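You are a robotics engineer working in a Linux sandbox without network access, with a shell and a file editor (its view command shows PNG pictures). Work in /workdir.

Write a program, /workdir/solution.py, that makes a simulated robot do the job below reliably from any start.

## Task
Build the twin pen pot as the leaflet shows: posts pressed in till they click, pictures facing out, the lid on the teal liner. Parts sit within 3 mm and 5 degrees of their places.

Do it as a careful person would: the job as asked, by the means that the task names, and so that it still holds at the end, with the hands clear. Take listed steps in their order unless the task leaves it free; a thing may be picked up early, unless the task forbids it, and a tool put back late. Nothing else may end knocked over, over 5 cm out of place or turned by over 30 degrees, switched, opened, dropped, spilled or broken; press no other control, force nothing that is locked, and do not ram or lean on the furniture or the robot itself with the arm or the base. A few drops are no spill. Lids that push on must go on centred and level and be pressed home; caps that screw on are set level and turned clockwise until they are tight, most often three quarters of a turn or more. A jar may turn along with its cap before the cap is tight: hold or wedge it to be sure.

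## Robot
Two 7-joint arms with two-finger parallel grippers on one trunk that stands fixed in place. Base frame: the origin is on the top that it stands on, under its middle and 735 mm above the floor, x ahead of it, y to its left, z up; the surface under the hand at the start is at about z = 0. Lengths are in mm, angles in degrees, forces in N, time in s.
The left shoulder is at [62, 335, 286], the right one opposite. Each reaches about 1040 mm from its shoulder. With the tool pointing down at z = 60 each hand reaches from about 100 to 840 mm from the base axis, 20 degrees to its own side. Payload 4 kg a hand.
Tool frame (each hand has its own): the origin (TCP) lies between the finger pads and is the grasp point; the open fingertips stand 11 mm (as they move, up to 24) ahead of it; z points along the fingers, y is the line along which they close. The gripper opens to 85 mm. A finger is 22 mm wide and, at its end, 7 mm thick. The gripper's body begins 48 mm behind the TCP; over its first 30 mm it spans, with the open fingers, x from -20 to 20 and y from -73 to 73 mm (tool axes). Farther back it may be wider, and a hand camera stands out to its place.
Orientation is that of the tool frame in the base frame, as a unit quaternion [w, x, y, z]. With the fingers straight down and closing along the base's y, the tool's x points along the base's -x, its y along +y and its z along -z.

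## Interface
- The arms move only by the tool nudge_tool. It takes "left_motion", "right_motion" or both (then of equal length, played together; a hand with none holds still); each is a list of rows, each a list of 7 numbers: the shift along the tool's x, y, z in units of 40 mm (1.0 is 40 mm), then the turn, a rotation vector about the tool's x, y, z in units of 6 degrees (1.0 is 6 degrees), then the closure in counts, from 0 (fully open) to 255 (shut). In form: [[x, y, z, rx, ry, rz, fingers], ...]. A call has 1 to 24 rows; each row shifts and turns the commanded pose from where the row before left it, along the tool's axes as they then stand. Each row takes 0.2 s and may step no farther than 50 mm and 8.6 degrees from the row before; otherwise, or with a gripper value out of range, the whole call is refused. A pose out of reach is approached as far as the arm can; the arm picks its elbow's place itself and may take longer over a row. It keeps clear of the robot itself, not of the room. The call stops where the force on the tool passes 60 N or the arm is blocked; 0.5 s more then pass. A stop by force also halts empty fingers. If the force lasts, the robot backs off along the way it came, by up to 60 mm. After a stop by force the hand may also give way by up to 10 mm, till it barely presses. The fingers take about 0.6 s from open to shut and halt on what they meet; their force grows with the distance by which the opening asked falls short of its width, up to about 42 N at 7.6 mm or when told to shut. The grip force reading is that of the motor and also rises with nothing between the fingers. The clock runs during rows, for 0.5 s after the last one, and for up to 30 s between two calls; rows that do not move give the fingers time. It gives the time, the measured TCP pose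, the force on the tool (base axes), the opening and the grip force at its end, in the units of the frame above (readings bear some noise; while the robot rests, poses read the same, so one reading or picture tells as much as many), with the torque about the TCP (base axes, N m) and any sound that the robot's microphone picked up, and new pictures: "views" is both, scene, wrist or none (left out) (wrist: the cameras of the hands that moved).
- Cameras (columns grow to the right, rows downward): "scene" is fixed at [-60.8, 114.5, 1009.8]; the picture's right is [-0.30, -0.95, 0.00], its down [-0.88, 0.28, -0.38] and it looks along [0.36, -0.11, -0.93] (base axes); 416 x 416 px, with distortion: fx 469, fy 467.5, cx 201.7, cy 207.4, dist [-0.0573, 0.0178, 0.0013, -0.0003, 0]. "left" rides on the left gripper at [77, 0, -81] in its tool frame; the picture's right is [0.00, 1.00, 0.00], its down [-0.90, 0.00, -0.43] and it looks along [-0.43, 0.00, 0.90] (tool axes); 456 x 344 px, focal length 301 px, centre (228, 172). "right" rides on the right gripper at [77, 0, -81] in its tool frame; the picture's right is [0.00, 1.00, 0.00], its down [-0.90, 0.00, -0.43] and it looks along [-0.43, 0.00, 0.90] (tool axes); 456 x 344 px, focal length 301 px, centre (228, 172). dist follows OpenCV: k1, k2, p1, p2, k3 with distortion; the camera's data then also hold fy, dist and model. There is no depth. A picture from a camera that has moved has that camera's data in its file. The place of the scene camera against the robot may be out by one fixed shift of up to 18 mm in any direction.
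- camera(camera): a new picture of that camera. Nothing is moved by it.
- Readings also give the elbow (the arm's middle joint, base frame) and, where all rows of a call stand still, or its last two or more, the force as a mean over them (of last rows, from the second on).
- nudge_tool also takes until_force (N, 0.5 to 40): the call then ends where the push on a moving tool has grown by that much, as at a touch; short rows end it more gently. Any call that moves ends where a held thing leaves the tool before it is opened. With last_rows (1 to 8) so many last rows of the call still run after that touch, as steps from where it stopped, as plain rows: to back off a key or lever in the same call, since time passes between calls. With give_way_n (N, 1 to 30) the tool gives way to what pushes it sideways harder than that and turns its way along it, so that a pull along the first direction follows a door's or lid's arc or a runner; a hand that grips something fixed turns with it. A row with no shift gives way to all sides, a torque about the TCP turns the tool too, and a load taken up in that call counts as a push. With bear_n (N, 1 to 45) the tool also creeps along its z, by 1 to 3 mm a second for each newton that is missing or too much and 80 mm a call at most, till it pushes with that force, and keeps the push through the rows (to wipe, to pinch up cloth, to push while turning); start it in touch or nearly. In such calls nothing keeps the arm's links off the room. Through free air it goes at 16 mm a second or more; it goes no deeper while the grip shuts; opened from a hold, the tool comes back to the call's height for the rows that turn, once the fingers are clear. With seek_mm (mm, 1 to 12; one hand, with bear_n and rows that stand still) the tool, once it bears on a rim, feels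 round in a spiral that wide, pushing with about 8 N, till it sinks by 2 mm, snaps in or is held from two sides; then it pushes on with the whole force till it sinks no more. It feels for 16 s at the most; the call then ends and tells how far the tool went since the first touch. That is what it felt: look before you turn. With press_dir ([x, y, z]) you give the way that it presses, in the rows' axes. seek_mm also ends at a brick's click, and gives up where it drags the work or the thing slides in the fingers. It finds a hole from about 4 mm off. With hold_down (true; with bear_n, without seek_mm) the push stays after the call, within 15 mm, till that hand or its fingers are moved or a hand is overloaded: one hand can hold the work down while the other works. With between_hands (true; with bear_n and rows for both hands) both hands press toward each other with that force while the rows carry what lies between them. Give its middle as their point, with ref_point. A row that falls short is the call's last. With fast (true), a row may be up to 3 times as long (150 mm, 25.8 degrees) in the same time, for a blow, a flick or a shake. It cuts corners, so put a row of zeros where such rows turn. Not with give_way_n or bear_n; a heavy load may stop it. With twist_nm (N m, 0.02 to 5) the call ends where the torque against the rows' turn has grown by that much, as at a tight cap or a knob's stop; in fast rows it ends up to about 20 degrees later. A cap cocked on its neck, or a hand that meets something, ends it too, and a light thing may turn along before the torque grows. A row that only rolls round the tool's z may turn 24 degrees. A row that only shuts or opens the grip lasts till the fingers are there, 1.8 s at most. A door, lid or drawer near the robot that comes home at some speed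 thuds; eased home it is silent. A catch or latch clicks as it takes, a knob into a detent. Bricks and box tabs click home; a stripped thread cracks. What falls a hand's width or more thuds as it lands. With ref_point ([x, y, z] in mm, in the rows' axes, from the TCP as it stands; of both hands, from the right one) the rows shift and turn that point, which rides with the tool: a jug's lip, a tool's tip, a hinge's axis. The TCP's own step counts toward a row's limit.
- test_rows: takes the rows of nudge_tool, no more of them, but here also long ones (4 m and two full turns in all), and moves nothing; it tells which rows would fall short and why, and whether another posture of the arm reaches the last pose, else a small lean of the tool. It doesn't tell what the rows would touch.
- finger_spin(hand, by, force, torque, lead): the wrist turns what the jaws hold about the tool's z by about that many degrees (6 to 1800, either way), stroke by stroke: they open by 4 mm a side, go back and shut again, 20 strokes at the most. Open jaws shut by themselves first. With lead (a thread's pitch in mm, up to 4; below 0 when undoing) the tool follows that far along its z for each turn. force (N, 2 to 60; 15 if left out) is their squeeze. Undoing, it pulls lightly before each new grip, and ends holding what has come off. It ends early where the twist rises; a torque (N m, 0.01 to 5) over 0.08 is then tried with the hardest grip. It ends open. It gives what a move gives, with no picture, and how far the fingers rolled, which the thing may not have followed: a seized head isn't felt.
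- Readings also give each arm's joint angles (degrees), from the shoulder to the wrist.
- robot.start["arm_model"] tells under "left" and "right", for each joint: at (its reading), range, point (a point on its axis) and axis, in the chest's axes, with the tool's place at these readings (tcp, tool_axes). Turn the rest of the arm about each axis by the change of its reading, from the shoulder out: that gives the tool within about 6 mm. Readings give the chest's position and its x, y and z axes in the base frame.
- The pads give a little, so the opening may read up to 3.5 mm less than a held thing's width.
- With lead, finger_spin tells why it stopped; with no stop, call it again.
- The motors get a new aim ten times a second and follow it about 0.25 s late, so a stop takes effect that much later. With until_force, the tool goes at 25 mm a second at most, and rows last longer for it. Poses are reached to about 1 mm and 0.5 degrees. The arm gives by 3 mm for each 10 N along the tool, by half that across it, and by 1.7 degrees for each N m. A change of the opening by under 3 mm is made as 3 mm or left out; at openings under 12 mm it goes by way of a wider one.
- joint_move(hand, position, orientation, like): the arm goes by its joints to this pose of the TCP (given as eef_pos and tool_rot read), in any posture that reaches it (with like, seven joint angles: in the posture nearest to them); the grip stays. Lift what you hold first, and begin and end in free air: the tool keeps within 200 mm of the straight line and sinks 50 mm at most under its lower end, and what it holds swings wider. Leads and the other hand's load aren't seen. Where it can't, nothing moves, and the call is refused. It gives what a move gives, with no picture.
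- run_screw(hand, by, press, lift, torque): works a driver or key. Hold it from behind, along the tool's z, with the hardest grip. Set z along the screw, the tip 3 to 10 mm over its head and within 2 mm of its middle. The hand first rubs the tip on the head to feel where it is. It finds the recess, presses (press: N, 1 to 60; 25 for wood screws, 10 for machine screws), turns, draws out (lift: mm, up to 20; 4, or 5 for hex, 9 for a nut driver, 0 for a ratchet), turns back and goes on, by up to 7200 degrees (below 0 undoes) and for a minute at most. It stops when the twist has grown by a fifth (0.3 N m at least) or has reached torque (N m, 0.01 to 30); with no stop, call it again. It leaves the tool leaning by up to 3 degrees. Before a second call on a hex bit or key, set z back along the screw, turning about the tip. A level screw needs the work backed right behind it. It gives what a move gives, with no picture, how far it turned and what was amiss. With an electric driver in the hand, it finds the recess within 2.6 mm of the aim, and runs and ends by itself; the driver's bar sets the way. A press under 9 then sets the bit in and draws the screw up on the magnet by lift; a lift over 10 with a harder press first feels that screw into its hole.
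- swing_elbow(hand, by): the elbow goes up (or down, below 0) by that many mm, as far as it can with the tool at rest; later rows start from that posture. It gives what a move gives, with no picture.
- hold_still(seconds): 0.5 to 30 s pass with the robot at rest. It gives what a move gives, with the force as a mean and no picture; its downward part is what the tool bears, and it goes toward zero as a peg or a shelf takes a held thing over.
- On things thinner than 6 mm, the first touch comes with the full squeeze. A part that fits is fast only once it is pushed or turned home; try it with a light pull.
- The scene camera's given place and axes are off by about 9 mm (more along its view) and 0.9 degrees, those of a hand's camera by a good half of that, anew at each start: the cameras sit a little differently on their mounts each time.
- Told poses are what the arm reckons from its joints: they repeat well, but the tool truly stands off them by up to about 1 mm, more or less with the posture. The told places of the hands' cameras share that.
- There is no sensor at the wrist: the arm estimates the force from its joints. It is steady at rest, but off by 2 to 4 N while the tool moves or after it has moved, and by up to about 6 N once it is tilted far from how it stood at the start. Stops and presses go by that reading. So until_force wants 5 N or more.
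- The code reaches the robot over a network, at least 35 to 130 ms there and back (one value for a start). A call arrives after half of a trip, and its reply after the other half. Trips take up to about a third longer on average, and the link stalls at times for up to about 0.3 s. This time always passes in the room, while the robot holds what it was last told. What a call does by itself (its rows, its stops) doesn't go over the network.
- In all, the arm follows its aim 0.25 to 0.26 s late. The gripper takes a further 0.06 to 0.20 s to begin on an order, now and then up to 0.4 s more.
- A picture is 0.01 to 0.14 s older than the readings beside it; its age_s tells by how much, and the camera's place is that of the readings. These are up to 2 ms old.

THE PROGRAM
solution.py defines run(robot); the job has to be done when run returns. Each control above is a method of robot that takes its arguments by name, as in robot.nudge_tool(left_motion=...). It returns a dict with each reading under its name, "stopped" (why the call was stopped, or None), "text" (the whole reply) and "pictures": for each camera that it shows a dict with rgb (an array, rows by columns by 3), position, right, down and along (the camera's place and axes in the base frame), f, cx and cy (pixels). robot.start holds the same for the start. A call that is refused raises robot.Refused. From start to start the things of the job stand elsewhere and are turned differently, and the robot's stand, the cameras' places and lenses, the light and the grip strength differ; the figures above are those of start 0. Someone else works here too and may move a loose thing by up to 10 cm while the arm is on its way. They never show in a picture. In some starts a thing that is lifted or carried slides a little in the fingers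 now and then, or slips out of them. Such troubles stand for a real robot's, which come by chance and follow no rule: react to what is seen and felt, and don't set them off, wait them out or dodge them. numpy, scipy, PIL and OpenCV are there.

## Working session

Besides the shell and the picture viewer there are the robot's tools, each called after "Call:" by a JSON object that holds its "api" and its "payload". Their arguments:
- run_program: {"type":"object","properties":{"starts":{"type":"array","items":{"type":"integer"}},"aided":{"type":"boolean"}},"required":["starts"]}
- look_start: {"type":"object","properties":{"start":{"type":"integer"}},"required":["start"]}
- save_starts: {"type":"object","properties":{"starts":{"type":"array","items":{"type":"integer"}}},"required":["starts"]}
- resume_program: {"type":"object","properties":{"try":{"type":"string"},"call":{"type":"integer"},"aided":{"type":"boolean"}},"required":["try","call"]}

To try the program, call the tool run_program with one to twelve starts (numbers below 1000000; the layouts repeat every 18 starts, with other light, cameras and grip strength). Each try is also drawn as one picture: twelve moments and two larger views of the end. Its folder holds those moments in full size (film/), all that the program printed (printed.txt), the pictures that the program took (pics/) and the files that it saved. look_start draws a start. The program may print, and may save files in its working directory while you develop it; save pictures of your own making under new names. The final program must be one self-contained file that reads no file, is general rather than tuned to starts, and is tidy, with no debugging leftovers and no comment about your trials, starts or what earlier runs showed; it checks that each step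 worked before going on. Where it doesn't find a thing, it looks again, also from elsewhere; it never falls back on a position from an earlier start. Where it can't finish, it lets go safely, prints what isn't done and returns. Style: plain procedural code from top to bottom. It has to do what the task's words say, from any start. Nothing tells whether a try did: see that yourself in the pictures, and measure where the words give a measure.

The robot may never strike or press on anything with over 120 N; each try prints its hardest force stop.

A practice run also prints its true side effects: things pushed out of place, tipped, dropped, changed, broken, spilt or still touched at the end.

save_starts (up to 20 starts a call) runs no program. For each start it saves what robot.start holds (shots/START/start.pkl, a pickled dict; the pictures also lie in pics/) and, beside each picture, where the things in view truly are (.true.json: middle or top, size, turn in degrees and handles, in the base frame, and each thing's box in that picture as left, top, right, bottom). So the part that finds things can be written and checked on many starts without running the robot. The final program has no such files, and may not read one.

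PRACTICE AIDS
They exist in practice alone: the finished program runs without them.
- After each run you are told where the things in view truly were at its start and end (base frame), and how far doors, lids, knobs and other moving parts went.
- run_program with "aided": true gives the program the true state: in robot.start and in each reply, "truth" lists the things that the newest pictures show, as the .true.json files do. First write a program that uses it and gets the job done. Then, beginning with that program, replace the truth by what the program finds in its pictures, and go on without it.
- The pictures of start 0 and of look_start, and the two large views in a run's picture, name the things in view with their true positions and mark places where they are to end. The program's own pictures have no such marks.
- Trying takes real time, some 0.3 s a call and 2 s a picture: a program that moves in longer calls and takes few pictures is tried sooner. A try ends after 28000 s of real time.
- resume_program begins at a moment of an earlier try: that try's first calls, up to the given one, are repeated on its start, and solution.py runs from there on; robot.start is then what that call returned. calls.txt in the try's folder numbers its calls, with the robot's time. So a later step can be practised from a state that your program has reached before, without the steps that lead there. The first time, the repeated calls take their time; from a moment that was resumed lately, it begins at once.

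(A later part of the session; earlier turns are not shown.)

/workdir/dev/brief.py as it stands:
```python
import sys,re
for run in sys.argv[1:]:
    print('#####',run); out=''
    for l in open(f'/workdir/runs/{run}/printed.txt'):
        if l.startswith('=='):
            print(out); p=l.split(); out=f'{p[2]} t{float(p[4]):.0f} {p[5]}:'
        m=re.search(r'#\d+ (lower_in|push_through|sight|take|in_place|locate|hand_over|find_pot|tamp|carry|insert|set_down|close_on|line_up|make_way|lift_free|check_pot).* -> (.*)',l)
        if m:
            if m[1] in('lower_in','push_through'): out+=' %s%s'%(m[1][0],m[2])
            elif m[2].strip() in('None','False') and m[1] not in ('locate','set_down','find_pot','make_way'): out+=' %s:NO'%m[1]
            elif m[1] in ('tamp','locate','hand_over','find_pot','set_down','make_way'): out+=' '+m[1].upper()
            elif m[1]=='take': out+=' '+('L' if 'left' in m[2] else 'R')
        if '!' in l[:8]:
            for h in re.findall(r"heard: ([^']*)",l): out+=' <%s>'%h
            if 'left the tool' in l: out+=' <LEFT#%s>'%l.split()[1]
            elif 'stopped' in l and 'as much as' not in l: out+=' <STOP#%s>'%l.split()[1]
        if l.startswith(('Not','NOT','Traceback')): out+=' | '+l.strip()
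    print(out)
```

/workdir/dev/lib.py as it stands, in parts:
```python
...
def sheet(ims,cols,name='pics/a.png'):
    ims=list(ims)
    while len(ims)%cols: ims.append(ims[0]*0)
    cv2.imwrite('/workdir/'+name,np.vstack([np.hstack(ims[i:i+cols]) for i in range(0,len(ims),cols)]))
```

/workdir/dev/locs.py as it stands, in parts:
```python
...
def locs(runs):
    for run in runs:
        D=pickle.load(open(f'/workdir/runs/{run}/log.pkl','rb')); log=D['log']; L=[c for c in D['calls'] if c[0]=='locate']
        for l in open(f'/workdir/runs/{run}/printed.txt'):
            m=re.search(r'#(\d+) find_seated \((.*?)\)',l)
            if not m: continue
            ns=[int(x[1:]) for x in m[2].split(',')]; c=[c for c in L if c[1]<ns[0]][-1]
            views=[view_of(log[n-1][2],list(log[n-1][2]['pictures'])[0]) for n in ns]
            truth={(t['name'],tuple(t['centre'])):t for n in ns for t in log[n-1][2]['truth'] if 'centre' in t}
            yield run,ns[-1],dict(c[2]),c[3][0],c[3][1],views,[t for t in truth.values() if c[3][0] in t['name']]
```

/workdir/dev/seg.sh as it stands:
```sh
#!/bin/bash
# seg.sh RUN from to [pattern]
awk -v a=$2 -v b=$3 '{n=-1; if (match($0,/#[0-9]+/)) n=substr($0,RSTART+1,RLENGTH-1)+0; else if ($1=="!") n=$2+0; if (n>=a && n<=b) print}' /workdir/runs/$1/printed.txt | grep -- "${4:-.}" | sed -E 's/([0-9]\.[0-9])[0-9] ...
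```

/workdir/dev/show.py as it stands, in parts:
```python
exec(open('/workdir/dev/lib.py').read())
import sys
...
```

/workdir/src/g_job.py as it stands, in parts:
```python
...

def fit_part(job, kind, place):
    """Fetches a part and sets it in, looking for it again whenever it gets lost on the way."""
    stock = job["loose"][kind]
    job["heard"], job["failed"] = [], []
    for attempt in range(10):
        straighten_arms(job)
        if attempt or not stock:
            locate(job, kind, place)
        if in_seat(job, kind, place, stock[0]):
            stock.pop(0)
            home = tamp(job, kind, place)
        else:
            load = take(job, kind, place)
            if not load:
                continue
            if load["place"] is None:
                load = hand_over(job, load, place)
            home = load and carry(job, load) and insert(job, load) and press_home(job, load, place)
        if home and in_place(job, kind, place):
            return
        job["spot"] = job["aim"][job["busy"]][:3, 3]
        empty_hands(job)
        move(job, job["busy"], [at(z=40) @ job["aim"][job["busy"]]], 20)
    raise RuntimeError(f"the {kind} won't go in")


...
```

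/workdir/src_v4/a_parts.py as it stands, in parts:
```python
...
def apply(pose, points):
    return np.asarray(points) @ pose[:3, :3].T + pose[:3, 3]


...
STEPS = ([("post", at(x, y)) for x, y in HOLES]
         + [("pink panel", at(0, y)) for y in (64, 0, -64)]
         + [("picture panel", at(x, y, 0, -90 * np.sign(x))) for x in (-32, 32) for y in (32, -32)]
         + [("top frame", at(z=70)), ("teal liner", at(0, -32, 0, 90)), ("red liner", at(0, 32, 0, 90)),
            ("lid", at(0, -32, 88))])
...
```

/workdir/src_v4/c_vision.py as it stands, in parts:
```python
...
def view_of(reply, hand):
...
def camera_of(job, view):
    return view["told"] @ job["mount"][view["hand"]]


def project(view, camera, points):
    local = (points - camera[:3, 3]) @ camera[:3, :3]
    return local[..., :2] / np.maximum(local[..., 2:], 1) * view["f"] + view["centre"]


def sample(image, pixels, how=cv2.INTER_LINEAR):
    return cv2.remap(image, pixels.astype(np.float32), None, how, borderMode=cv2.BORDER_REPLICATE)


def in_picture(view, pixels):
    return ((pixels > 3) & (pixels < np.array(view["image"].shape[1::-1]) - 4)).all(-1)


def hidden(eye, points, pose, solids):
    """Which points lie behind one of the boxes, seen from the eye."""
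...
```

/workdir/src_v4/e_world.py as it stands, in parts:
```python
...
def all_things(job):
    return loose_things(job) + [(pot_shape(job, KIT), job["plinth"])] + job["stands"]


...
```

Call:
{"api": "run_program", "payload": {"starts": [20,21,22,23,24,25,26,27,28,29]}}

```text
start 20: the program ran to its end; ended at 832 s after 319 calls; force stops 0; side effects: none; picture: runs/017_start20/film.png
truly, at the start (base frame, mm): pen pot plinth middle [310.0, 98.0, 22.0], turned -90.0 degrees; picture panel middle [445.0, -170.0, 44.0], turned -90.0 degrees; picture panel middle [385.0, -170.0, 44.0], turned -90.0 degrees; picture panel middle [325.0, -170.0, 44.0], turned -90.0 degrees; picture panel middle [265.0, -170.0, 44.0], turned -90.0 degrees; pink panel middle [445.0, -262.0, 44.0], turned -90.0 degrees; pink panel middle [385.0, -262.0, 44.0], turned -90.0 degrees; pink panel middle [325.0, -262.0, 44.0], turned -90.0 degrees; white top frame middle [435.0, 255.0, 24.0], turned -90.0 degrees; red liner middle [435.0, 124.0, 53.0], turned -90.0 degrees; teal liner middle [435.0, 44.0, 53.0], turned -90.0 degrees; liner lid middle [255.0, -262.0, 21.0], turned -90.0 degrees; grooved post middle [280.0, 232.0, 54.0], turned -90.0 degrees; grooved post middle [280.0, 280.0, 54.0], turned -90.0 degrees; grooved post middle [280.0, 328.0, 54.0], turned -90.0 degrees; grooved post middle [335.0, 232.0, 54.0], turned -90.0 degrees
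truly, at the end (base frame, mm): pen pot plinth middle [311.0, 98.0, 22.0], turned -90.0 degrees; picture panel middle [280.0, 130.0, 70.0], turned -91.0 degrees; picture panel middle [279.0, 66.0, 70.0], turned -91.0 degrees; pink panel middle [312.0, 162.0, 70.0], turned -1.0 degrees; pink panel middle [311.0, 34.0, 70.0], turned -1.0 degrees; white top frame middle [311.0, 98.0, 108.0], turned -90.0 degrees; red liner middle [312.0, 130.0, 79.0], turned -90.0 degrees; teal liner middle [311.0, 66.0, 79.0], turned -90.0 degrees; liner lid middle [311.0, 66.0, 128.0], turned -90.0 degrees; grooved post middle [279.0, 98.0, 67.0], turned -90.0 degrees; grooved post middle [344.0, 162.0, 67.0], turned -90.0 degrees; grooved post middle [343.0, 98.0, 67.0], turned -90.0 degrees; grooved post middle [280.0, 162.0, 67.0], turned -91.0 degrees; grooved post middle [279.0, 34.0, 67.0], turned 179.0 degrees; grooved post middle [343.0, 34.0, 67.0], turned -90.0 degrees
                                                                                                                                                                                                                                                                                                                                                                                                                                                                                                                                                                                                                                                                                                                                                                                                                                                                                                                                                                                                                                                                                                                                                                                                                                                                                                                                                                                                                                                                            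                                                                                                                                                                                                                                                                                                                                                                                                                                                                                                                                                                                                                                                                                                                                                                                                                                                                                                                                                                                             
END built 17 real 1253 s cpu 120 {'left': '[-2.06 -4.01 1.48|-0.0 -0.4 0.0]', 'right': '[6.60 3.95 6.27|-0.2 -0.2 -0.1]'}

start 21: the program ran to its end; ended at 822 s after 305 calls; force stops 0; side effects: none; picture: runs/017_start21/film.png
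truly, at the start (base frame, mm): pen pot plinth middle [310.0, 98.0, 22.0], turned -90.0 degrees; picture panel middle [445.0, -170.0, 44.0], turned -90.0 degrees; picture panel middle [385.0, -170.0, 44.0], turned -90.0 degrees; picture panel middle [325.0, -170.0, 44.0], turned -90.0 degrees; picture panel middle [265.0, -170.0, 44.0], turned -90.0 degrees; pink panel middle [445.0, -262.0, 44.0], turned -90.0 degrees; pink panel middle [385.0, -262.0, 44.0], turned -90.0 degrees; pink panel middle [325.0, -262.0, 44.0], turned -90.0 degrees; white top frame middle [435.0, 255.0, 24.0], turned -90.0 degrees; red liner middle [435.0, 124.0, 53.0], turned -90.0 degrees; teal liner middle [435.0, 44.0, 53.0], turned -90.0 degrees; liner lid middle [255.0, -262.0, 21.0], turned -90.0 degrees; grooved post middle [280.0, 232.0, 54.0], turned -90.0 degrees; grooved post middle [280.0, 280.0, 54.0], turned -90.0 degrees; grooved post middle [280.0, 328.0, 54.0], turned -90.0 degrees; grooved post middle [335.0, 232.0, 54.0], turned -90.0 degrees
truly, at the end (base frame, mm): pen pot plinth middle [310.0, 97.0, 22.0], turned -90.0 degrees; picture panel middle [279.0, 65.0, 70.0], turned -89.0 degrees; picture panel middle [342.0, 130.0, 70.0], turned 91.0 degrees; picture panel middle [278.0, 129.0, 70.0], turned -89.0 degrees; picture panel middle [343.0, 66.0, 70.0], turned 90.0 degrees; white top frame middle [310.0, 97.0, 108.0], turned -90.0 degrees; red liner middle [310.0, 128.0, 79.0], turned -90.0 degrees; teal liner middle [311.0, 64.0, 79.0], turned -90.0 degrees; liner lid middle [311.0, 65.0, 128.0], turned -90.0 degrees; grooved post middle [278.0, 97.0, 67.0], turned -89.0 degrees; grooved post middle [342.0, 97.0, 67.0], turned -90.0 degrees; grooved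 post middle [343.0, 33.0, 67.0], turned -90.0 degrees; grooved post middle [278.0, 161.0, 67.0], turned -90.0 degrees; grooved post middle [342.0, 161.0, 67.0], turned -90.0 degrees; grooved post middle [279.0, 33.0, 67.0], turned -89.0 degrees; orange t-shirt middle [261.0, 587.0, 38.0], its own corners (two of the hem, then the upper outer ends) [[188.0, 587.0, 1.0], [260.0, 601.0, 1.0], [314.0, 494.0, 1.0], [212.0, 672.0, 1.0]], the middle of its top edge [340.0, 578.0, 7.0], 19% lying open
                                                                                                                                                                                                                                                                                                                                                                                                                                                                                                                                                                                                                                                                                                                                                                                                                                                                                                                                                                                                                                                                                                                                                                                                                                                                                                                                                                                                                                                                                                                                                                                                                                                                                                                                                                                                                                                                                                                                                                            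                                                                                                                                                                                                                                                                                                                                                                                                                                                                                             
END built 17 real 1258 s cpu 108 {'left': '[-2.64 1.34 -9.26|0.1 -0.0 -0.1]', 'right': '[-1.61 2.22 4.96|0.1 -0.2 -0.1]'}

start 22: the program ran to its end; ended at 922 s after 345 calls; force stops 0; side effects: none; picture: runs/017_start22/film.png
truly, at the start (base frame, mm): pen pot plinth middle [310.0, 98.0, 22.0], turned -90.0 degrees; picture panel middle [445.0, -170.0, 44.0], turned -90.0 degrees; picture panel middle [385.0, -170.0, 44.0], turned -90.0 degrees; picture panel middle [325.0, -170.0, 44.0], turned -90.0 degrees; picture panel middle [265.0, -170.0, 44.0], turned -90.0 degrees; pink panel middle [445.0, -262.0, 44.0], turned -90.0 degrees; pink panel middle [385.0, -262.0, 44.0], turned -90.0 degrees; pink panel middle [325.0, -262.0, 44.0], turned -90.0 degrees; white top frame middle [435.0, 255.0, 24.0], turned -90.0 degrees; red liner middle [435.0, 124.0, 53.0], turned -90.0 degrees; teal liner middle [435.0, 44.0, 53.0], turned -90.0 degrees; liner lid middle [255.0, -262.0, 21.0], turned -90.0 degrees; grooved post middle [280.0, 232.0, 54.0], turned -90.0 degrees; grooved post middle [280.0, 280.0, 54.0], turned -90.0 degrees; grooved post middle [280.0, 328.0, 54.0], turned -90.0 degrees; grooved post middle [335.0, 232.0, 54.0], turned -90.0 degrees
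truly, at the end (base frame, mm): pen pot plinth middle [313.0, 100.0, 22.0], turned -90.0 degrees; picture panel middle [281.0, 132.0, 70.0], turned -90.0 degrees; picture panel middle [281.0, 67.0, 70.0], turned -90.0 degrees; picture panel middle [345.0, 68.0, 70.0], turned 90.0 degrees; picture panel middle [345.0, 131.0, 70.0], turned 90.0 degrees; pink panel middle [313.0, 164.0, 70.0], turned 0.0 degrees; white top frame middle [313.0, 100.0, 108.0], turned -90.0 degrees; red liner middle [313.0, 131.0, 79.0], turned -90.0 degrees; teal liner middle [313.0, 67.0, 79.0], turned -90.0 degrees; liner lid middle [313.0, 67.0, 128.0], turned 0.0 degrees; grooved post middle [281.0, 100.0, 67.0], turned -90.0 degrees; grooved post middle [345.0, 99.0, 67.0], turned -90.0 degrees; grooved post middle [280.0, 36.0, 67.0], turned -90.0 degrees; grooved post middle [281.0, 164.0, 67.0], turned -90.0 degrees; grooved post middle [345.0, 163.0, 67.0], turned -90.0 degrees; grooved post middle [344.0, 35.0, 67.0], turned -90.0 degrees
                                                                                                                                                                                                                                                                                                                                                                                                                                                                                                                                                                                                                                                                                                                                                                                                                                                                                                                                                                                                                                                                                                                                                                                                                                                                                                                                                                                                         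                                                                                                                                                                                                                                                                                                                                                                                                                                                                                                                                                                                                                                                                                                                                                                                                                                                                                                                                                                                                                                                                  
END built 17 real 1367 s cpu 123 {'left': '[-3.97 4.85 -5.56|0.3 0.1 -0.0]', 'right': '[3.54 5.20 -1.99|0.3 0.7 -0.6]'}

start 23: the program ran to its end; ended at 853 s after 315 calls; force stops 0; side effects: none; picture: runs/017_start23/film.png
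truly, at the start (base frame, mm): pen pot plinth middle [310.0, 98.0, 22.0], turned -90.0 degrees; picture panel middle [445.0, -170.0, 44.0], turned -90.0 degrees; picture panel middle [385.0, -170.0, 44.0], turned -90.0 degrees; picture panel middle [325.0, -170.0, 44.0], turned -90.0 degrees; picture panel middle [265.0, -170.0, 44.0], turned -90.0 degrees; pink panel middle [445.0, -262.0, 44.0], turned -90.0 degrees; pink panel middle [385.0, -262.0, 44.0], turned -90.0 degrees; pink panel middle [325.0, -262.0, 44.0], turned -90.0 degrees; white top frame middle [435.0, 255.0, 24.0], turned -90.0 degrees; red liner middle [435.0, 124.0, 53.0], turned -90.0 degrees; teal liner middle [435.0, 44.0, 53.0], turned -90.0 degrees; liner lid middle [255.0, -262.0, 21.0], turned -90.0 degrees; grooved post middle [280.0, 232.0, 54.0], turned -90.0 degrees; grooved post middle [280.0, 280.0, 54.0], turned -90.0 degrees; grooved post middle [280.0, 328.0, 54.0], turned -90.0 degrees; grooved post middle [335.0, 232.0, 54.0], turned -90.0 degrees
truly, at the end (base frame, mm): pen pot plinth middle [309.0, 100.0, 22.0], turned -90.0 degrees; picture panel middle [278.0, 132.0, 70.0], turned -90.0 degrees; picture panel middle [277.0, 68.0, 70.0], turned -90.0 degrees; white top frame middle [309.0, 101.0, 108.0], turned -90.0 degrees; red liner middle [309.0, 132.0, 79.0], turned -180.0 degrees; teal liner middle [310.0, 68.0, 79.0], turned -90.0 degrees; liner lid middle [310.0, 68.0, 128.0], turned -89.0 degrees; grooved post middle [278.0, 36.0, 67.0], turned -90.0 degrees; grooved post middle [341.0, 100.0, 67.0], turned -89.0 degrees; grooved post middle [342.0, 36.0, 67.0], turned -89.0 degrees; grooved post middle [277.0, 164.0, 67.0], turned -90.0 degrees; grooved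 post middle [277.0, 100.0, 67.0], turned -90.0 degrees; orange t-shirt middle [261.0, 587.0, 38.0], its own corners (two of the hem, then the upper outer ends) [[188.0, 587.0, 1.0], [260.0, 601.0, 1.0], [314.0, 494.0, 1.0], [212.0, 672.0, 1.0]], the middle of its top edge [340.0, 578.0, 7.0], 19% lying open
                                                                                                                                                                                                                                                                                                                                                                                                                                                                                                                                                                                                                                                                                                                                                                                                                                                                                                                                                                                                                                                                                                                                                                                                                                                                                                                                                                                                                                                                                                                                                                                                                                                                                                                                                                                                                                                                                                                                                                                                                                                                                                                                                                          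                                                                                                                                                                                                                                                                                                
END built 17 real 1304 s cpu 113 {'left': '[1.35 -2.63 -4.33|-0.2 0.8 -0.9]', 'right': '[1.39 5.51 -4.14|-0.2 0.8 0.1]'}

start 24: the program ran to its end; ended at 890 s after 339 calls; force stops 0; side effects: none; picture: runs/017_start24/film.png
truly, at the start (base frame, mm): pen pot plinth middle [310.0, 98.0, 22.0], turned -90.0 degrees; picture panel middle [445.0, -170.0, 44.0], turned -90.0 degrees; picture panel middle [385.0, -170.0, 44.0], turned -90.0 degrees; picture panel middle [325.0, -170.0, 44.0], turned -90.0 degrees; picture panel middle [265.0, -170.0, 44.0], turned -90.0 degrees; pink panel middle [445.0, -262.0, 44.0], turned -90.0 degrees; pink panel middle [385.0, -262.0, 44.0], turned -90.0 degrees; pink panel middle [325.0, -262.0, 44.0], turned -90.0 degrees; white top frame middle [435.0, 255.0, 24.0], turned -90.0 degrees; red liner middle [435.0, 124.0, 53.0], turned -90.0 degrees; teal liner middle [435.0, 44.0, 53.0], turned -90.0 degrees; liner lid middle [255.0, -262.0, 21.0], turned -90.0 degrees; grooved post middle [280.0, 232.0, 54.0], turned -90.0 degrees; grooved post middle [280.0, 280.0, 54.0], turned -90.0 degrees; grooved post middle [280.0, 328.0, 54.0], turned -90.0 degrees; grooved post middle [335.0, 232.0, 54.0], turned -90.0 degrees
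truly, at the end (base frame, mm): pen pot plinth middle [312.0, 98.0, 22.0], turned -90.0 degrees; picture panel middle [281.0, 130.0, 70.0], turned -90.0 degrees; picture panel middle [281.0, 66.0, 70.0], turned -90.0 degrees; white top frame middle [312.0, 98.0, 108.0], turned -90.0 degrees; red liner middle [313.0, 129.0, 79.0], turned -90.0 degrees; teal liner middle [312.0, 65.0, 79.0], turned -90.0 degrees; liner lid middle [312.0, 64.0, 128.0], turned -90.0 degrees; grooved post middle [280.0, 98.0, 67.0], turned -90.0 degrees; grooved post middle [345.0, 34.0, 67.0], turned -90.0 degrees; grooved post middle [280.0, 162.0, 67.0], turned -89.0 degrees; grooved post middle [344.0, 98.0, 67.0], turned -90.0 degrees; grooved post middle [281.0, 34.0, 67.0], turned -180.0 degrees; orange t-shirt middle [261.0, 587.0, 38.0], its own corners (two of the hem, then the upper outer ends) [[188.0, 587.0, 1.0], [260.0, 601.0, 1.0], [314.0, 494.0, 1.0], [212.0, 672.0, 1.0]], the middle of its top edge [340.0, 578.0, 7.0], 19% lying open
                                                                                                                                                                                                                                                                                                                                                                                                                                                                                                                                                                                                                                                                                                                                                                                                                                                                                                                                                                                                                                                                                                                                                                                                                                                                                                                                                                                                      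                                                                                                                                                                                                                                                                                                                                                                                                                                                                                                                                                                                                                                                                                                                                                                                                                                                                                                                                                                                                                                                                    
END built 17 real 1369 s cpu 117 {'left': '[5.37 -0.08 -6.62|0.2 -0.7 0.5]', 'right': '[2.50 0.92 -4.44|-0.2 -0.1 0.3]'}

start 25: the program ran to its end; ended at 1152 s after 404 calls; force stops 0; side effects: none; picture: runs/017_start25/film.png
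truly, at the start (base frame, mm): pen pot plinth middle [310.0, 98.0, 22.0], turned -90.0 degrees; picture panel middle [445.0, -170.0, 44.0], turned -90.0 degrees; picture panel middle [385.0, -170.0, 44.0], turned -90.0 degrees; picture panel middle [325.0, -170.0, 44.0], turned -90.0 degrees; picture panel middle [265.0, -170.0, 44.0], turned -90.0 degrees; pink panel middle [445.0, -262.0, 44.0], turned -90.0 degrees; pink panel middle [385.0, -262.0, 44.0], turned -90.0 degrees; pink panel middle [325.0, -262.0, 44.0], turned -90.0 degrees; white top frame middle [435.0, 255.0, 24.0], turned -90.0 degrees; red liner middle [435.0, 124.0, 53.0], turned -90.0 degrees; teal liner middle [435.0, 44.0, 53.0], turned -90.0 degrees; liner lid middle [255.0, -262.0, 21.0], turned -90.0 degrees; grooved post middle [280.0, 232.0, 54.0], turned -90.0 degrees; grooved post middle [280.0, 280.0, 54.0], turned -90.0 degrees; grooved post middle [280.0, 328.0, 54.0], turned -90.0 degrees; grooved post middle [335.0, 232.0, 54.0], turned -90.0 degrees
truly, at the end (base frame, mm): pen pot plinth middle [310.0, 97.0, 22.0], turned -88.0 degrees; picture panel middle [277.0, 128.0, 70.0], turned -88.0 degrees; picture panel middle [280.0, 63.0, 70.0], turned -88.0 degrees; white top frame middle [310.0, 98.0, 108.0], turned -88.0 degrees; red liner middle [309.0, 129.0, 79.0], turned -88.0 degrees; teal liner middle [311.0, 65.0, 79.0], turned -178.0 degrees; liner lid middle [311.0, 65.0, 128.0], turned -88.0 degrees; grooved post middle [342.0, 98.0, 67.0], turned -87.0 degrees; grooved post middle [281.0, 32.0, 67.0], turned -87.0 degrees; grooved post middle [345.0, 34.0, 67.0], turned -88.0 degrees; grooved post middle [276.0, 160.0, 67.0], turned -87.0 degrees; grooved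 post middle [278.0, 96.0, 67.0], turned -87.0 degrees; orange t-shirt middle [261.0, 587.0, 38.0], its own corners (two of the hem, then the upper outer ends) [[188.0, 587.0, 1.0], [260.0, 601.0, 1.0], [314.0, 494.0, 1.0], [212.0, 672.0, 1.0]], the middle of its top edge [340.0, 578.0, 7.0], 19% lying open
                                                                                                                                                                                                                                                                                                                                                                                                                                                                                                                                                                                                                                                                                                                                                                                                                                                                                                                                                                                                                                                                                                                                                                                                                                                                                                                                                                                                                                                                                                                                                                                                                                                                                                                                                                                                                                                                                                                                                                                                                                                                                                                                                                           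                                                                                                                                                                                                                                                                                             
END built 17 real 1673 s cpu 205 {'left': '[-1.38 1.03 12.49|-0.2 0.1 -0.9]', 'right': '[-0.17 -3.92 14.29|0.3 0.0 -0.5]'}

start 26: the program ran to its end; ended at 984 s after 351 calls; force stops 0; side effects: none; picture: runs/017_start26/film.png
truly, at the start (base frame, mm): pen pot plinth middle [310.0, 98.0, 22.0], turned -90.0 degrees; picture panel middle [445.0, -170.0, 44.0], turned -90.0 degrees; picture panel middle [385.0, -170.0, 44.0], turned -90.0 degrees; picture panel middle [325.0, -170.0, 44.0], turned -90.0 degrees; picture panel middle [265.0, -170.0, 44.0], turned -90.0 degrees; pink panel middle [445.0, -262.0, 44.0], turned -90.0 degrees; pink panel middle [385.0, -262.0, 44.0], turned -90.0 degrees; pink panel middle [325.0, -262.0, 44.0], turned -90.0 degrees; white top frame middle [435.0, 255.0, 24.0], turned -90.0 degrees; red liner middle [435.0, 124.0, 53.0], turned -90.0 degrees; teal liner middle [435.0, 44.0, 53.0], turned -90.0 degrees; liner lid middle [255.0, -262.0, 21.0], turned -90.0 degrees; grooved post middle [280.0, 232.0, 54.0], turned -90.0 degrees; grooved post middle [280.0, 280.0, 54.0], turned -90.0 degrees; grooved post middle [280.0, 328.0, 54.0], turned -90.0 degrees; grooved post middle [335.0, 232.0, 54.0], turned -90.0 degrees
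truly, at the end (base frame, mm): pen pot plinth middle [311.0, 103.0, 22.0], turned -90.0 degrees; picture panel middle [279.0, 136.0, 70.0], turned -90.0 degrees; picture panel middle [278.0, 72.0, 70.0], turned -90.0 degrees; white top frame middle [310.0, 104.0, 108.0], turned 90.0 degrees; red liner middle [311.0, 137.0, 79.0], turned 0.0 degrees; teal liner middle [311.0, 73.0, 79.0], turned -90.0 degrees; liner lid middle [311.0, 73.0, 128.0], turned -90.0 degrees; grooved post middle [278.0, 39.0, 67.0], turned -91.0 degrees; grooved post middle [279.0, 167.0, 67.0], turned -91.0 degrees; grooved post middle [342.0, 39.0, 67.0], turned -91.0 degrees; grooved post middle [343.0, 103.0, 67.0], turned -91.0 degrees; grooved post middle [279.0, 103.0, 67.0], turned -90.0 degrees; orange t-shirt middle [261.0, 587.0, 38.0], its own corners (two of the hem, then the upper outer ends) [[188.0, 587.0, 1.0], [260.0, 601.0, 1.0], [314.0, 494.0, 1.0], [212.0, 672.0, 1.0]], the middle of its top edge [340.0, 578.0, 7.0], 19% lying open
                                                                                                                                                                                                                                                                                                                                                                                                                                                                                                                                                                                                                                                                                                                                                                                                                                                                                                                                                                                                                                                                                                                                                                                                                                                                                                                                                                                                      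                                                                                                                                                                                                                                                                                                                                                                                                                                                                                                                                                                                                                                                                                                                                                                                                                                                                                                                                                                                                                                                                      
END built 17 real 1441 s cpu 139 {'left': '[-8.29 3.02 -1.82|-0.1 0.2 -0.2]', 'right': '[1.42 3.32 7.74|0.2 0.2 0.2]'}

start 27: the program ran to its end; ended at 1379 s after 447 calls; force stops 0; side effects: none; picture: runs/017_start27/film.png
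truly, at the start (base frame, mm): pen pot plinth middle [310.0, 98.0, 22.0], turned -90.0 degrees; picture panel middle [445.0, -170.0, 44.0], turned -90.0 degrees; picture panel middle [385.0, -170.0, 44.0], turned -90.0 degrees; picture panel middle [325.0, -170.0, 44.0], turned -90.0 degrees; picture panel middle [265.0, -170.0, 44.0], turned -90.0 degrees; pink panel middle [445.0, -262.0, 44.0], turned -90.0 degrees; pink panel middle [385.0, -262.0, 44.0], turned -90.0 degrees; pink panel middle [325.0, -262.0, 44.0], turned -90.0 degrees; white top frame middle [435.0, 255.0, 24.0], turned -90.0 degrees; red liner middle [435.0, 124.0, 53.0], turned -90.0 degrees; teal liner middle [435.0, 44.0, 53.0], turned -90.0 degrees; liner lid middle [255.0, -262.0, 21.0], turned -90.0 degrees; grooved post middle [280.0, 232.0, 54.0], turned -90.0 degrees; grooved post middle [280.0, 280.0, 54.0], turned -90.0 degrees; grooved post middle [280.0, 328.0, 54.0], turned -90.0 degrees; grooved post middle [335.0, 232.0, 54.0], turned -90.0 degrees
truly, at the end (base frame, mm): pen pot plinth middle [313.0, 97.0, 22.0], turned -89.0 degrees; picture panel middle [345.0, 65.0, 70.0], turned 90.0 degrees; picture panel middle [344.0, 128.0, 70.0], turned 91.0 degrees; picture panel middle [281.0, 64.0, 70.0], turned -90.0 degrees; picture panel middle [281.0, 128.0, 70.0], turned -89.0 degrees; pink panel middle [312.0, 160.0, 70.0], turned 0.0 degrees; white top frame middle [313.0, 97.0, 108.0], turned -89.0 degrees; red liner middle [313.0, 129.0, 79.0], turned 1.0 degrees; teal liner middle [314.0, 65.0, 79.0], turned -90.0 degrees; liner lid middle [314.0, 65.0, 128.0], turned -90.0 degrees; grooved post middle [344.0, 161.0, 67.0], turned -88.0 degrees; grooved post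 middle [281.0, 96.0, 67.0], turned -89.0 degrees; grooved post middle [345.0, 33.0, 67.0], turned -89.0 degrees; grooved post middle [345.0, 97.0, 67.0], turned -90.0 degrees; grooved post middle [281.0, 32.0, 67.0], turned -89.0 degrees; grooved post middle [280.0, 160.0, 67.0], turned -89.0 degrees
                                                                                                                                                                                                                                                                                                                                                                                                                                                                                                                                                                                                                                                                                                                                                                                                                                                                                                                                                                                                                                                                                                                                                                                                                                                                                                                                                                                                                                                                                                                                                                                                                                                                                                                                                                                                                                                                                                                                                                                                                                                                                                                                                                                 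                                                                                                                                                                                                                                                                                         
END built 17 real 1841 s cpu 307 {'left': '[-1.60 -1.88 -0.28|0.1 -0.1 0.8]', 'right': '[2.57 -0.51 0.80|0.7 0.2 -0.3]'}

start 28: the program ran to its end; ended at 846 s after 321 calls; force stops 0; side effects: none; picture: runs/017_start28/film.png
truly, at the start (base frame, mm): pen pot plinth middle [310.0, 98.0, 22.0], turned -90.0 degrees; picture panel middle [445.0, -170.0, 44.0], turned -90.0 degrees; picture panel middle [385.0, -170.0, 44.0], turned -90.0 degrees; picture panel middle [325.0, -170.0, 44.0], turned -90.0 degrees; pink panel middle [445.0, -262.0, 44.0], turned -90.0 degrees; pink panel middle [385.0, -262.0, 44.0], turned -90.0 degrees; pink panel middle [325.0, -262.0, 44.0], turned -90.0 degrees; white top frame middle [435.0, 255.0, 24.0], turned -90.0 degrees; red liner middle [435.0, 124.0, 53.0], turned -90.0 degrees; teal liner middle [435.0, 44.0, 53.0], turned -90.0 degrees; liner lid middle [255.0, -262.0, 21.0], turned -90.0 degrees; grooved post middle [280.0, 232.0, 54.0], turned -90.0 degrees; grooved post middle [280.0, 280.0, 54.0], turned -90.0 degrees; grooved post middle [280.0, 328.0, 54.0], turned -90.0 degrees; grooved post middle [335.0, 232.0, 54.0], turned -90.0 degrees; grooved post middle [335.0, 280.0, 54.0], turned -90.0 degrees
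truly, at the end (base frame, mm): pen pot plinth middle [312.0, 99.0, 22.0], turned -90.0 degrees; picture panel middle [280.0, 67.0, 70.0], turned -90.0 degrees; picture panel middle [280.0, 131.0, 70.0], turned -90.0 degrees; picture panel middle [344.0, 131.0, 70.0], turned 90.0 degrees; picture panel middle [344.0, 68.0, 70.0], turned 90.0 degrees; pink panel middle [312.0, 164.0, 70.0], turned 0.0 degrees; white top frame middle [312.0, 100.0, 108.0], turned -90.0 degrees; red liner middle [312.0, 132.0, 79.0], turned 0.0 degrees; teal liner middle [313.0, 67.0, 79.0], turned -90.0 degrees; liner lid middle [313.0, 67.0, 128.0], turned -90.0 degrees; grooved post middle [344.0, 164.0, 67.0], turned -90.0 degrees; grooved post middle [344.0, 100.0, 67.0], turned -90.0 degrees; grooved post middle [280.0, 99.0, 67.0], turned -89.0 degrees; grooved post middle [280.0, 163.0, 67.0], turned -88.0 degrees; grooved post middle [344.0, 36.0, 67.0], turned -89.0 degrees; grooved post middle [280.0, 35.0, 67.0], turned -90.0 degrees
                                                                                                                                                                                                                                                                                                                                                                                                                                                                                                                                                                                                                                                                                                                                                                                                                                                                                                                                                                                                                                                                                                                                                                                                                                                                                                                                                                                                          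                                                                                                                                                                                                                                                                                                                                                                                                                                                                                                                                                                                                                                                                                                                                                                                                                                                                                                                                                                                                                                                                 
END built 17 real 1296 s cpu 121 {'left': '[1.17 -8.27 -0.27|0.2 0.5 0.1]', 'right': '[-0.55 0.89 13.72|0.4 -0.6 0.2]'}

start 29: the program ran to its end; ended at 915 s after 346 calls; force stops 0; side effects: none; picture: runs/017_start29/film.png
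truly, at the start (base frame, mm): pen pot plinth middle [310.0, 98.0, 22.0], turned -90.0 degrees; picture panel middle [445.0, -170.0, 44.0], turned -90.0 degrees; picture panel middle [385.0, -170.0, 44.0], turned -90.0 degrees; picture panel middle [325.0, -170.0, 44.0], turned -90.0 degrees; picture panel middle [265.0, -170.0, 44.0], turned -90.0 degrees; pink panel middle [445.0, -262.0, 44.0], turned -90.0 degrees; pink panel middle [385.0, -262.0, 44.0], turned -90.0 degrees; pink panel middle [325.0, -262.0, 44.0], turned -90.0 degrees; white top frame middle [435.0, 255.0, 24.0], turned -90.0 degrees; red liner middle [435.0, 124.0, 53.0], turned -90.0 degrees; teal liner middle [435.0, 44.0, 53.0], turned -90.0 degrees; liner lid middle [255.0, -262.0, 21.0], turned -90.0 degrees; grooved post middle [280.0, 232.0, 54.0], turned -90.0 degrees; grooved post middle [280.0, 280.0, 54.0], turned -90.0 degrees; grooved post middle [280.0, 328.0, 54.0], turned -90.0 degrees; grooved post middle [335.0, 232.0, 54.0], turned -90.0 degrees
truly, at the end (base frame, mm): pen pot plinth middle [310.0, 98.0, 22.0], turned -90.0 degrees; picture panel middle [278.0, 131.0, 70.0], turned -90.0 degrees; picture panel middle [278.0, 67.0, 70.0], turned -90.0 degrees; pink panel middle [310.0, 35.0, 70.0], turned 0.0 degrees; white top frame middle [309.0, 99.0, 108.0], turned -90.0 degrees; red liner middle [310.0, 130.0, 79.0], turned 180.0 degrees; teal liner middle [310.0, 66.0, 79.0], turned -90.0 degrees; liner lid middle [310.0, 66.0, 128.0], turned -90.0 degrees; grooved post middle [342.0, 34.0, 67.0], turned -90.0 degrees; grooved post middle [278.0, 98.0, 67.0], turned -90.0 degrees; grooved post middle [278.0, 34.0, 67.0], turned -91.0 degrees; grooved post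 middle [278.0, 162.0, 67.0], turned -90.0 degrees; grooved post middle [342.0, 98.0, 67.0], turned -90.0 degrees
                                                                                                                                                                                                                                                                                                                                                                                                                                                                                                                                                                                                                                                                                                                                                                                                                                                                                                                                                                                                                                                                                                                                                                                                                                                                                                                                                                                                                                                                                                                                                                                                                                                                                                                                                                                                                                                                                                                                                                                                                                                                                                                                                                                                                                                                                                                                                                              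                                                                                               
END built 17 real 1358 s cpu 127 {'left': '[-4.34 4.14 4.56|0.3 0.7 -0.8]', 'right': '[6.00 7.84 3.30|0.0 -0.1 0.5]'}
```

```bash
cd /workdir; for s in 20 21 22 23 24 25 26 27 28 29; do python3 dev/brief.py 017_start$s > /tmp/b.txt; echo "## $s snaps $(grep -c snap /tmp/b.txt)"; grep -E 'LOCATE|Not|NO|TAMP|STOP|FIND|l[0-9.-]+ (p[0-9.-]+ )?l[0-9.-]|thud' /tmp/b.txt | cut -c1-330; done
```

```text
## 20 snaps 6
17 t104 post: L l10.50 l1.64 <snap>
71 t259 post: L l11.57 l1.08 <snap>
## 21 snaps 6
## 22 snaps 6
265 t726 teal: L l72.04 p0.14 <LEFT#288> TAMP
289 t778 red: L l73.13 p0.13 <LEFT#312> TAMP
313 t831 lid: L <thud> <LEFT#319> carry:NO FIND_POT FIND_POT LOCATE R l0.42
## 23 snaps 6
## 24 snaps 6
17 t112 post: R l8.35 p-0.05 <snap> TAMP
40 t193 post: L l7.61 p0.61 <snap> TAMP
110 t360 post: L l1.17 <snap> TAMP
279 t752 teal: L l72.73 p-0.07 <LEFT#302> TAMP
## 25 snaps 6
32 t171 post: L <thud> <LEFT#38> carry:NO FIND_POT FIND_POT LOCATE L l0.62 <snap>
129 t418 pink: R l2.07 p1.57 TAMP
158 t490 pink: R l69.08 l69.23 l29.95 p0.85
258 t733 picture: R <LEFT#265> carry:NO LOCATE R l66.42 p1.02
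311 t879 teal: L <LEFT#317> carry:NO FIND_POT FIND_POT LOCATE R HAND_OVER l73.63 p1.23 <LEFT#370> TAMP
## 26 snaps 6
206 t592 picture: L l1.70 TAMP
257 t726 top: L line_up:NO insert:NO SET_DOWN LOCATE R l-0.02
## 27 snaps 6
32 t164 post: LOCATE L l7.51 p1.11 <snap>
58 t239 post: FIND_POT LOCATE L l1.55 <snap>
82 t312 post: FIND_POT FIND_POT FIND_POT LOCATE L l0.64 <snap>
141 t537 post: FIND_POT LOCATE L l6.68 p0.78 <snap>
168 t618 post: FIND_POT FIND_POT FIND_POT FIND_POT LOCATE L l0.85 <snap>
329 t1112 picture: R l2.59 p2.39 TAMP
## 28 snaps 6
146 t436 pink: R l1.87 TAMP
## 29 snaps 6
127 t392 pink: R <thud> <LEFT#133> carry:NO LOCATE L HAND_OVER l0.10
307 t829 red: L l72.62 p-0.18 <LEFT#330> TAMP
```

View /workdir/runs/017_start25/film.png

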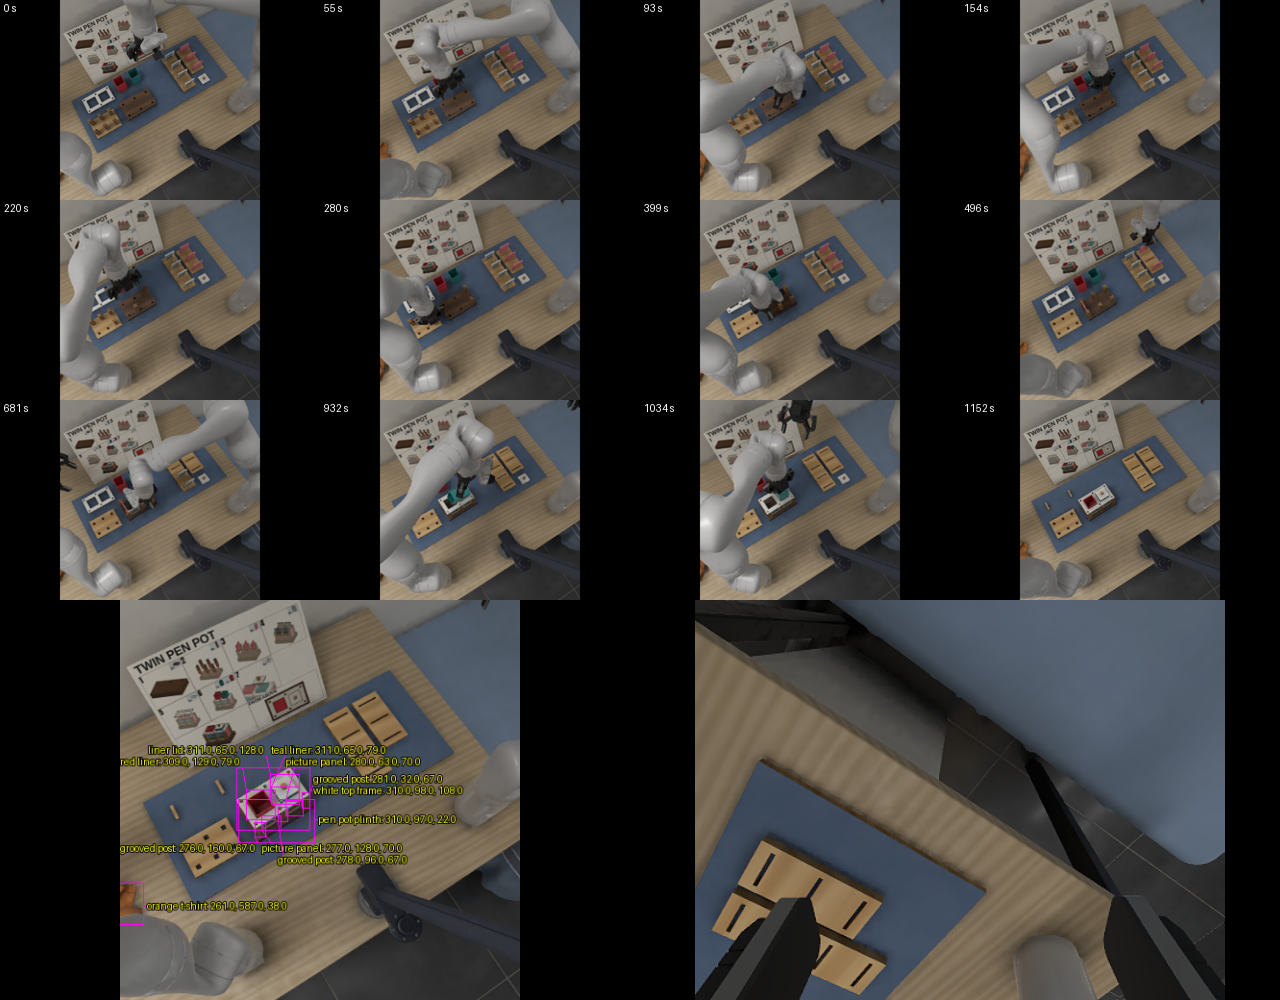

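```bash
cd /workdir && cat > dev/faces.py <<'E'
"""faces.py RUN.. : the outer faces of the four picture panels, rectified from the best later hand picture"""
exec(open('/workdir/dev/lib.py').read())
import sys
rows=[]
for run in sys.argv[1:]:
    D=pickle.load(open(f'runs/{run}/log.pkl','rb')); log=D['log']; row=[]
    F=[c for c in D['calls'] if c[0]=='fit_part']
    for i in range(9,13):
        best=(0,None)
        for n in range(F[i+1][1],len(log)+1):
            r=log[n-1][2]
            for h in r.get('pictures',{}):
                if h=='scene' or 'time' not in r: continue
                job=([c for c in D['calls'] if c[1]>n] or [(0,0,D['job'])])[0][2]
                v=view_of(r,h); cam=camera_of(job,v); P=job['plinth']@STEPS[i][1]
                s=apply(inv(P),cam[:3,3])-(0,0,35)
                g=apply(P,[[(x,2.1,z) for x in np.linspace(24,-24,60)] for z in np.linspace(69,0,86)])
                pts=g[::8,::8].reshape(-1,3); ok=in_picture(v,project(v,cam,pts))
                if s[1]<=0 or not ok.any(): continue
                ok&=~hidden(cam[:3,3],pts,v['tool'],v['fingers'])
                for p,T in all_things(job)+[(l['part'],v['tool']@l['grasp']) for q,l in job['loads'].items() if q==h]: ok&=~hidden(cam[:3,3],pts,T,p['solids'])
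                q=ok.mean()**2*s[1]/norm(s)**2
                if q>best[0]: best=(q,sample(v['image'],project(v,cam,g)))
        im=np.zeros((86,60,3)) if best[1] is None else best[1][:,:,::-1]
        row.append(np.pad(np.clip(im*130/(im.mean()+1),0,255).astype(np.uint8),((14,2),(2,2),(0,0))))
    im=np.pad(np.hstack(row),((0,0),(0,14),(0,0))); cv2.putText(im,run,(4,11),0,.4,(0,255,255),1); rows.append(im)
sheet(rows,4)
E
python3 dev/faces.py 017_start{20,21,22,23,24,25,26,27,28,29}; dev/seg.sh 017_start26 257 280 | cut -c1-210; dev/seg.sh 017_start27 32 190 'find_stray'
```

```text
#257 refine (v257)  -> ([309.4 100.9 34.7|0 0 -0.8],0.9)
#257 refine (v257) white -> ([340.9 68.6 34.6|0.1 -0.1 -90.5],0.9)
#257 in_place picture panel -> True
#257 fit_part picture panel -> None
#257 plan_grasp -> <top frame left G[0 0 -13.9|0 0 0] tool[434.0 254.0 34.1|180 0 0]>
#259 refine (v259) white -> ([435.4 254.3 20.2|0 -0.1 0.2],0.9)
#259 sight v259 top frame -> [435.4 254.3 20.2|0 -0.1 0.2]
#262 close_on -> True
#263 lift_free -> True
#263 take top frame -> <top frame left G[0 0 -13.9|0 0 0] tool[435.4 254.3 34.2|180 -0.1 0.2]>
#264 refine (v264)  -> ([309.8 101.3 34.0|0 0 -0.2],0.8)
#264 grasp_seen -> [-0.2 0.5 14.2|-179.7 0.1 179.8]
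#264 refine (v264)  -> ([309.8 101.3 34.0|0 0 -0.2],0.8)
#264 measure <top frame left G[0.2 0.5 -14.2|0.3 -0.1 0.2] tool[435.4 254.3 34.2|180 -0.1 0.2] home[310 101.7 118.3|-179.7 -0.1 -0.4]> v264 -> True
#264 carry -> True
#266 refine (v266)  -> ([309.7 101.3 34.3|0 0 -0.1],0.7)
#266 refine (v266)  -> ([305.8 101.2 34.3|0 0 -0.5],0.2)
#266 refine (v266)  -> ([310 96.5 34.3|0 0 0],0.3)
#266 refine (v266)  -> ([310.3 106.0 34.2|0 0 -0.6],0.2)
#266 refine (v266)  -> ([314.1 100.7 34.3|0 0 -0.1],0.2)
#266 refine (v266)  -> ([305.3 97.9 34.2|0 0 -0.1],0.2)
#266 refine (v266)  -> ([306.7 105.5 34.2|0 0 0],0.3)
#266 refine (v266)  -> ([312.6 97.0 34.2|0 0 -0.4],0.3)
#266 refine (v266)  -> ([313.6 104.9 34.2|0 0 0.1],0.2)
#266 refine (v266)  -> ([301.4 101.9 34.2|0 0 -0.3],0.2)
#266 refine (v266)  -> ([309.8 94.9 34.3|0 0 -0.7],0.3)
#266 refine (v266)  -> ([310 110.3 34.2|0 0 -0.5],0.2)
#266 refine (v266)  -> ([318.4 101.9 34.3|0 0 -0.1],0.1)
#266 refine (v266)  -> ([301.7 97.4 34.2|0 0 0.3],0.2)
#266 refine (v266)  -> ([301.6 105.5 34.2|0 0 -0.1],0.2)
#266 refine (v266)  -> ([306.1 93.7 34.2|0 0 0],0.2)
#266 refine (v266)  -> ([305.4 109.1 34.2|0 0 0],0.2)
#266 refine (v266)  -> ([313.7 94.3 34.3|0 0 -0.3],0.2)
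#266 refine (v266)  -> ([313.7 109.7 34.3|0 0 -0.2],0.2)
#266 refine (v266)  -> ([318.3 97.3 34.2|0 0 0],0.2)
#266 refine (v266)  -> ([317.8 105.4 34.2|0 0 -0.6],0.1)
#266 refine (v266)  -> ([302.3 92.9 34.3|0 0 -0.5],0.2)
#266 refine (v266)  -> ([301.5 109.1 34.2|0 0 0],0.2)
#266 refine (v266)  -> ([316.8 93.7 34.2|0 0 -0.5],0.1)
#266 refine (v266)  -> ([317.8 108.7 34.3|0 0 -0.3],0.1)
#266 grasp_seen -> [-0.2 0.5 14.0|-179.7 0.1 179.8]
#266 refine (v266)  -> ([309.7 101.3 34.3|0 0 -0.2],0.7)
#266 measure <top frame left G[0.2 0.5 -14.0|0.3 -0.1 0.2] tool[435.4 254.3 34.2|180 -0.1 0.2] home[309.9 101.7 118.4|-179.7 -0.1 -0.4]> v266 -> True
#267 refine (v267)  -> ([309.7 101.0 34.3|0 0 -0.2],0.6)
#267 refine (v267)  -> ([306.4 100.9 34.3|0 0 -0.1],0.2)
#267 refine (v267)  -> ([309.7 95.8 34.2|0 0 0.2],0.3)
#267 refine (v267)  -> ([309.9 105.9 34.2|0 0 -0.8],0.2)
#267 refine (v267)  -> ([313.2 101.5 34.2|0 0 -0.9],0.2)
#267 refine (v267)  -> ([305.3 97.7 34.3|0 0 -0.2],0.2)
#267 refine (v267)  -> ([306.9 105.6 34.2|0 0 0],0.3)
#267 refine (v267)  -> ([312.5 96.8 34.3|0 0 -0.1],0.3)
#267 refine (v267)  -> ([313.6 105.1 34.2|0 0 0.4],0.2)
#267 refine (v267)  -> ([301.7 101.6 34.2|0 0 -0.7],0.2)
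#267 refine (v267)  -> ([309.9 94.6 34.3|0 0 -0.7],0.3)
#267 refine (v267)  -> ([309.9 110.6 34.2|0 0 -0.5],0.2)
#267 refine (v267)  -> ([318.3 100.9 34.3|0 0 -0.3],0.1)
#267 refine (v267)  -> ([301.7 97.9 34.2|0 0 1.3],0.2)
#267 refine (v267)  -> ([300.7 105.8 34.2|0 0 0.1],0.2)
#267 refine (v267)  -> ([305.8 93.6 34.3|0 0 0.3],0.3)
#267 refine (v267)  -> ([305.2 109.3 34.2|0 0 0.3],0.2)
#267 refine (v267)  -> ([313.6 94.1 34.2|0 0 -0.1],0.2)
#267 refine (v267)  -> ([313.7 109.7 34.3|0 0 0],0.2)
#267 refine (v267)  -> ([318.2 97.0 34.1|0 0 0.1],0.1)
#267 refine (v267)  -> ([317.9 105.4 34.3|0 0 -0.3],0.1)
#267 refine (v267)  -> ([302.2 93.7 34.2|0 0 0.7],0.2)
#267 refine (v267)  -> ([301.7 109.1 34.2|0 0 -0.1],0.2)
#267 refine (v267)  -> ([317.5 94.3 34.2|0 0 -0.8],0.1)
#267 refine (v267)  -> ([317.8 108.4 34.2|0 0 -0.1],0.1)
#267 measure <top frame left G[0.2 0.5 -14.0|0.3 -0.1 0.2] tool[435.4 254.3 34.2|180 -0.1 0.2] home[309.9 101.7 118.4|-179.7 -0.1 -0.4]> v267 -> False
#267 line_up -> False
#267 insert -> False
#268 lift_free -> True
! 270 771.8 left [384.4, -49.9, 33.1] F [0.7, 2.0, 1.2] w 15.7 ['stopped in row 11 (left hand): the force on the tool changed by as much as was asked; the ']
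#272 set_down <top frame left G[0.2 0.5 -14.0|0.3 -0.1 0.2] tool[435.4 254.3 34.2|180 -0.1 0.2] home[309.9 101.7 118.4|-179.7 -0.1 -0.4]> -> None
#279 find_seated (v275,v276,v277,v278,v279) -> ([309.4 101.1 107.5|-0.8 -0.8 -0.5],0.4)
#279 find_stray (v275,v276,v277,v278,v279) -> ([384.1 -50.4 7.7|0 0.1 89.7],0.9)
#37 find_stray (v33,v34,v35,v36,v37) -> ([332.7 278.3 20|-0.4 0.1 8.6],0.6)
#41 find_stray (v38,v39,v40,v41) -> ([334.7 279.7 21.4|0 0.3 1.4],0.8)
#63 find_stray (v59,v60,v61,v62,v63) -> ([333.0 232.1 20.3|-0.1 0 -79.6],0.7)
#67 find_stray (v64,v65,v66,v67) -> ([335.1 231.8 21.2|0.1 -0.1 -89.9],0.8)
#87 find_stray (v83,v84,v85,v86,v87) -> ([339.6 328.2 20.6|-0.8 -0.4 175.0],0.6)
#92 find_stray (v88,v89,v90,v91,v92) -> ([332.9 329.0 20.5|0.7 0.3 -7.0],0.5)
#98 find_stray (v94,v95,v96,v97,v98) -> ([514.0 -7.8 9.6|-42.9 -87.6 133.7],0.5)
#102 find_stray (v99,v100,v101,v102) -> ([513.1 -7.6 11.9|-83.8 -85.2 174.6],0.4)
#107 find_stray (v103,v104,v105,v106,v107) -> ([197.5 71.5 9.8|89.7 -5.3 -1.5],0.4)
#111 find_stray (v108,v109,v110,v111) -> ([515.4 -241.1 6.3|88.1 6.7 -179.6],0.4)
#115 find_stray (v112,v113,v114,v115) -> ([330.3 -390.5 9.6|89.9 43.7 -89.9],0.3)
#121 find_stray (v117,v118,v119,v120,v121) -> ([279.8 284.5 24.0|-0.4 -0.6 90.4],0.6)
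#125 find_stray (v122,v123,v124,v125) -> ([279.9 280 21.3|0 0 -179.9],0.8)
#146 find_stray (v142,v143,v144,v145,v146) -> ([278.3 231.5 22.3|0.1 0.4 102.8],0.6)
#150 find_stray (v147,v148,v149,v150) -> ([280.1 231.6 21.4|0.1 -0.3 -89.3],0.8)
#173 find_stray (v169,v170,v171,v172,v173) -> ([335.5 326.3 15.4|-0.1 -0.1 87.7],0.7)
#178 find_stray (v174,v175,v176,v177,v178) -> ([335.6 327.5 20.6|-0.2 0.2 92.0],0.7)
#184 find_stray (v180,v181,v182,v183,v184) -> ([512.6 -38.7 8.4|88.5 -6.2 2.7],0.4)
#189 find_stray (v185,v186,v187,v188,v189) -> ([197.0 -26.4 11.8|-110.6 79.6 -18.7],0.5)
```

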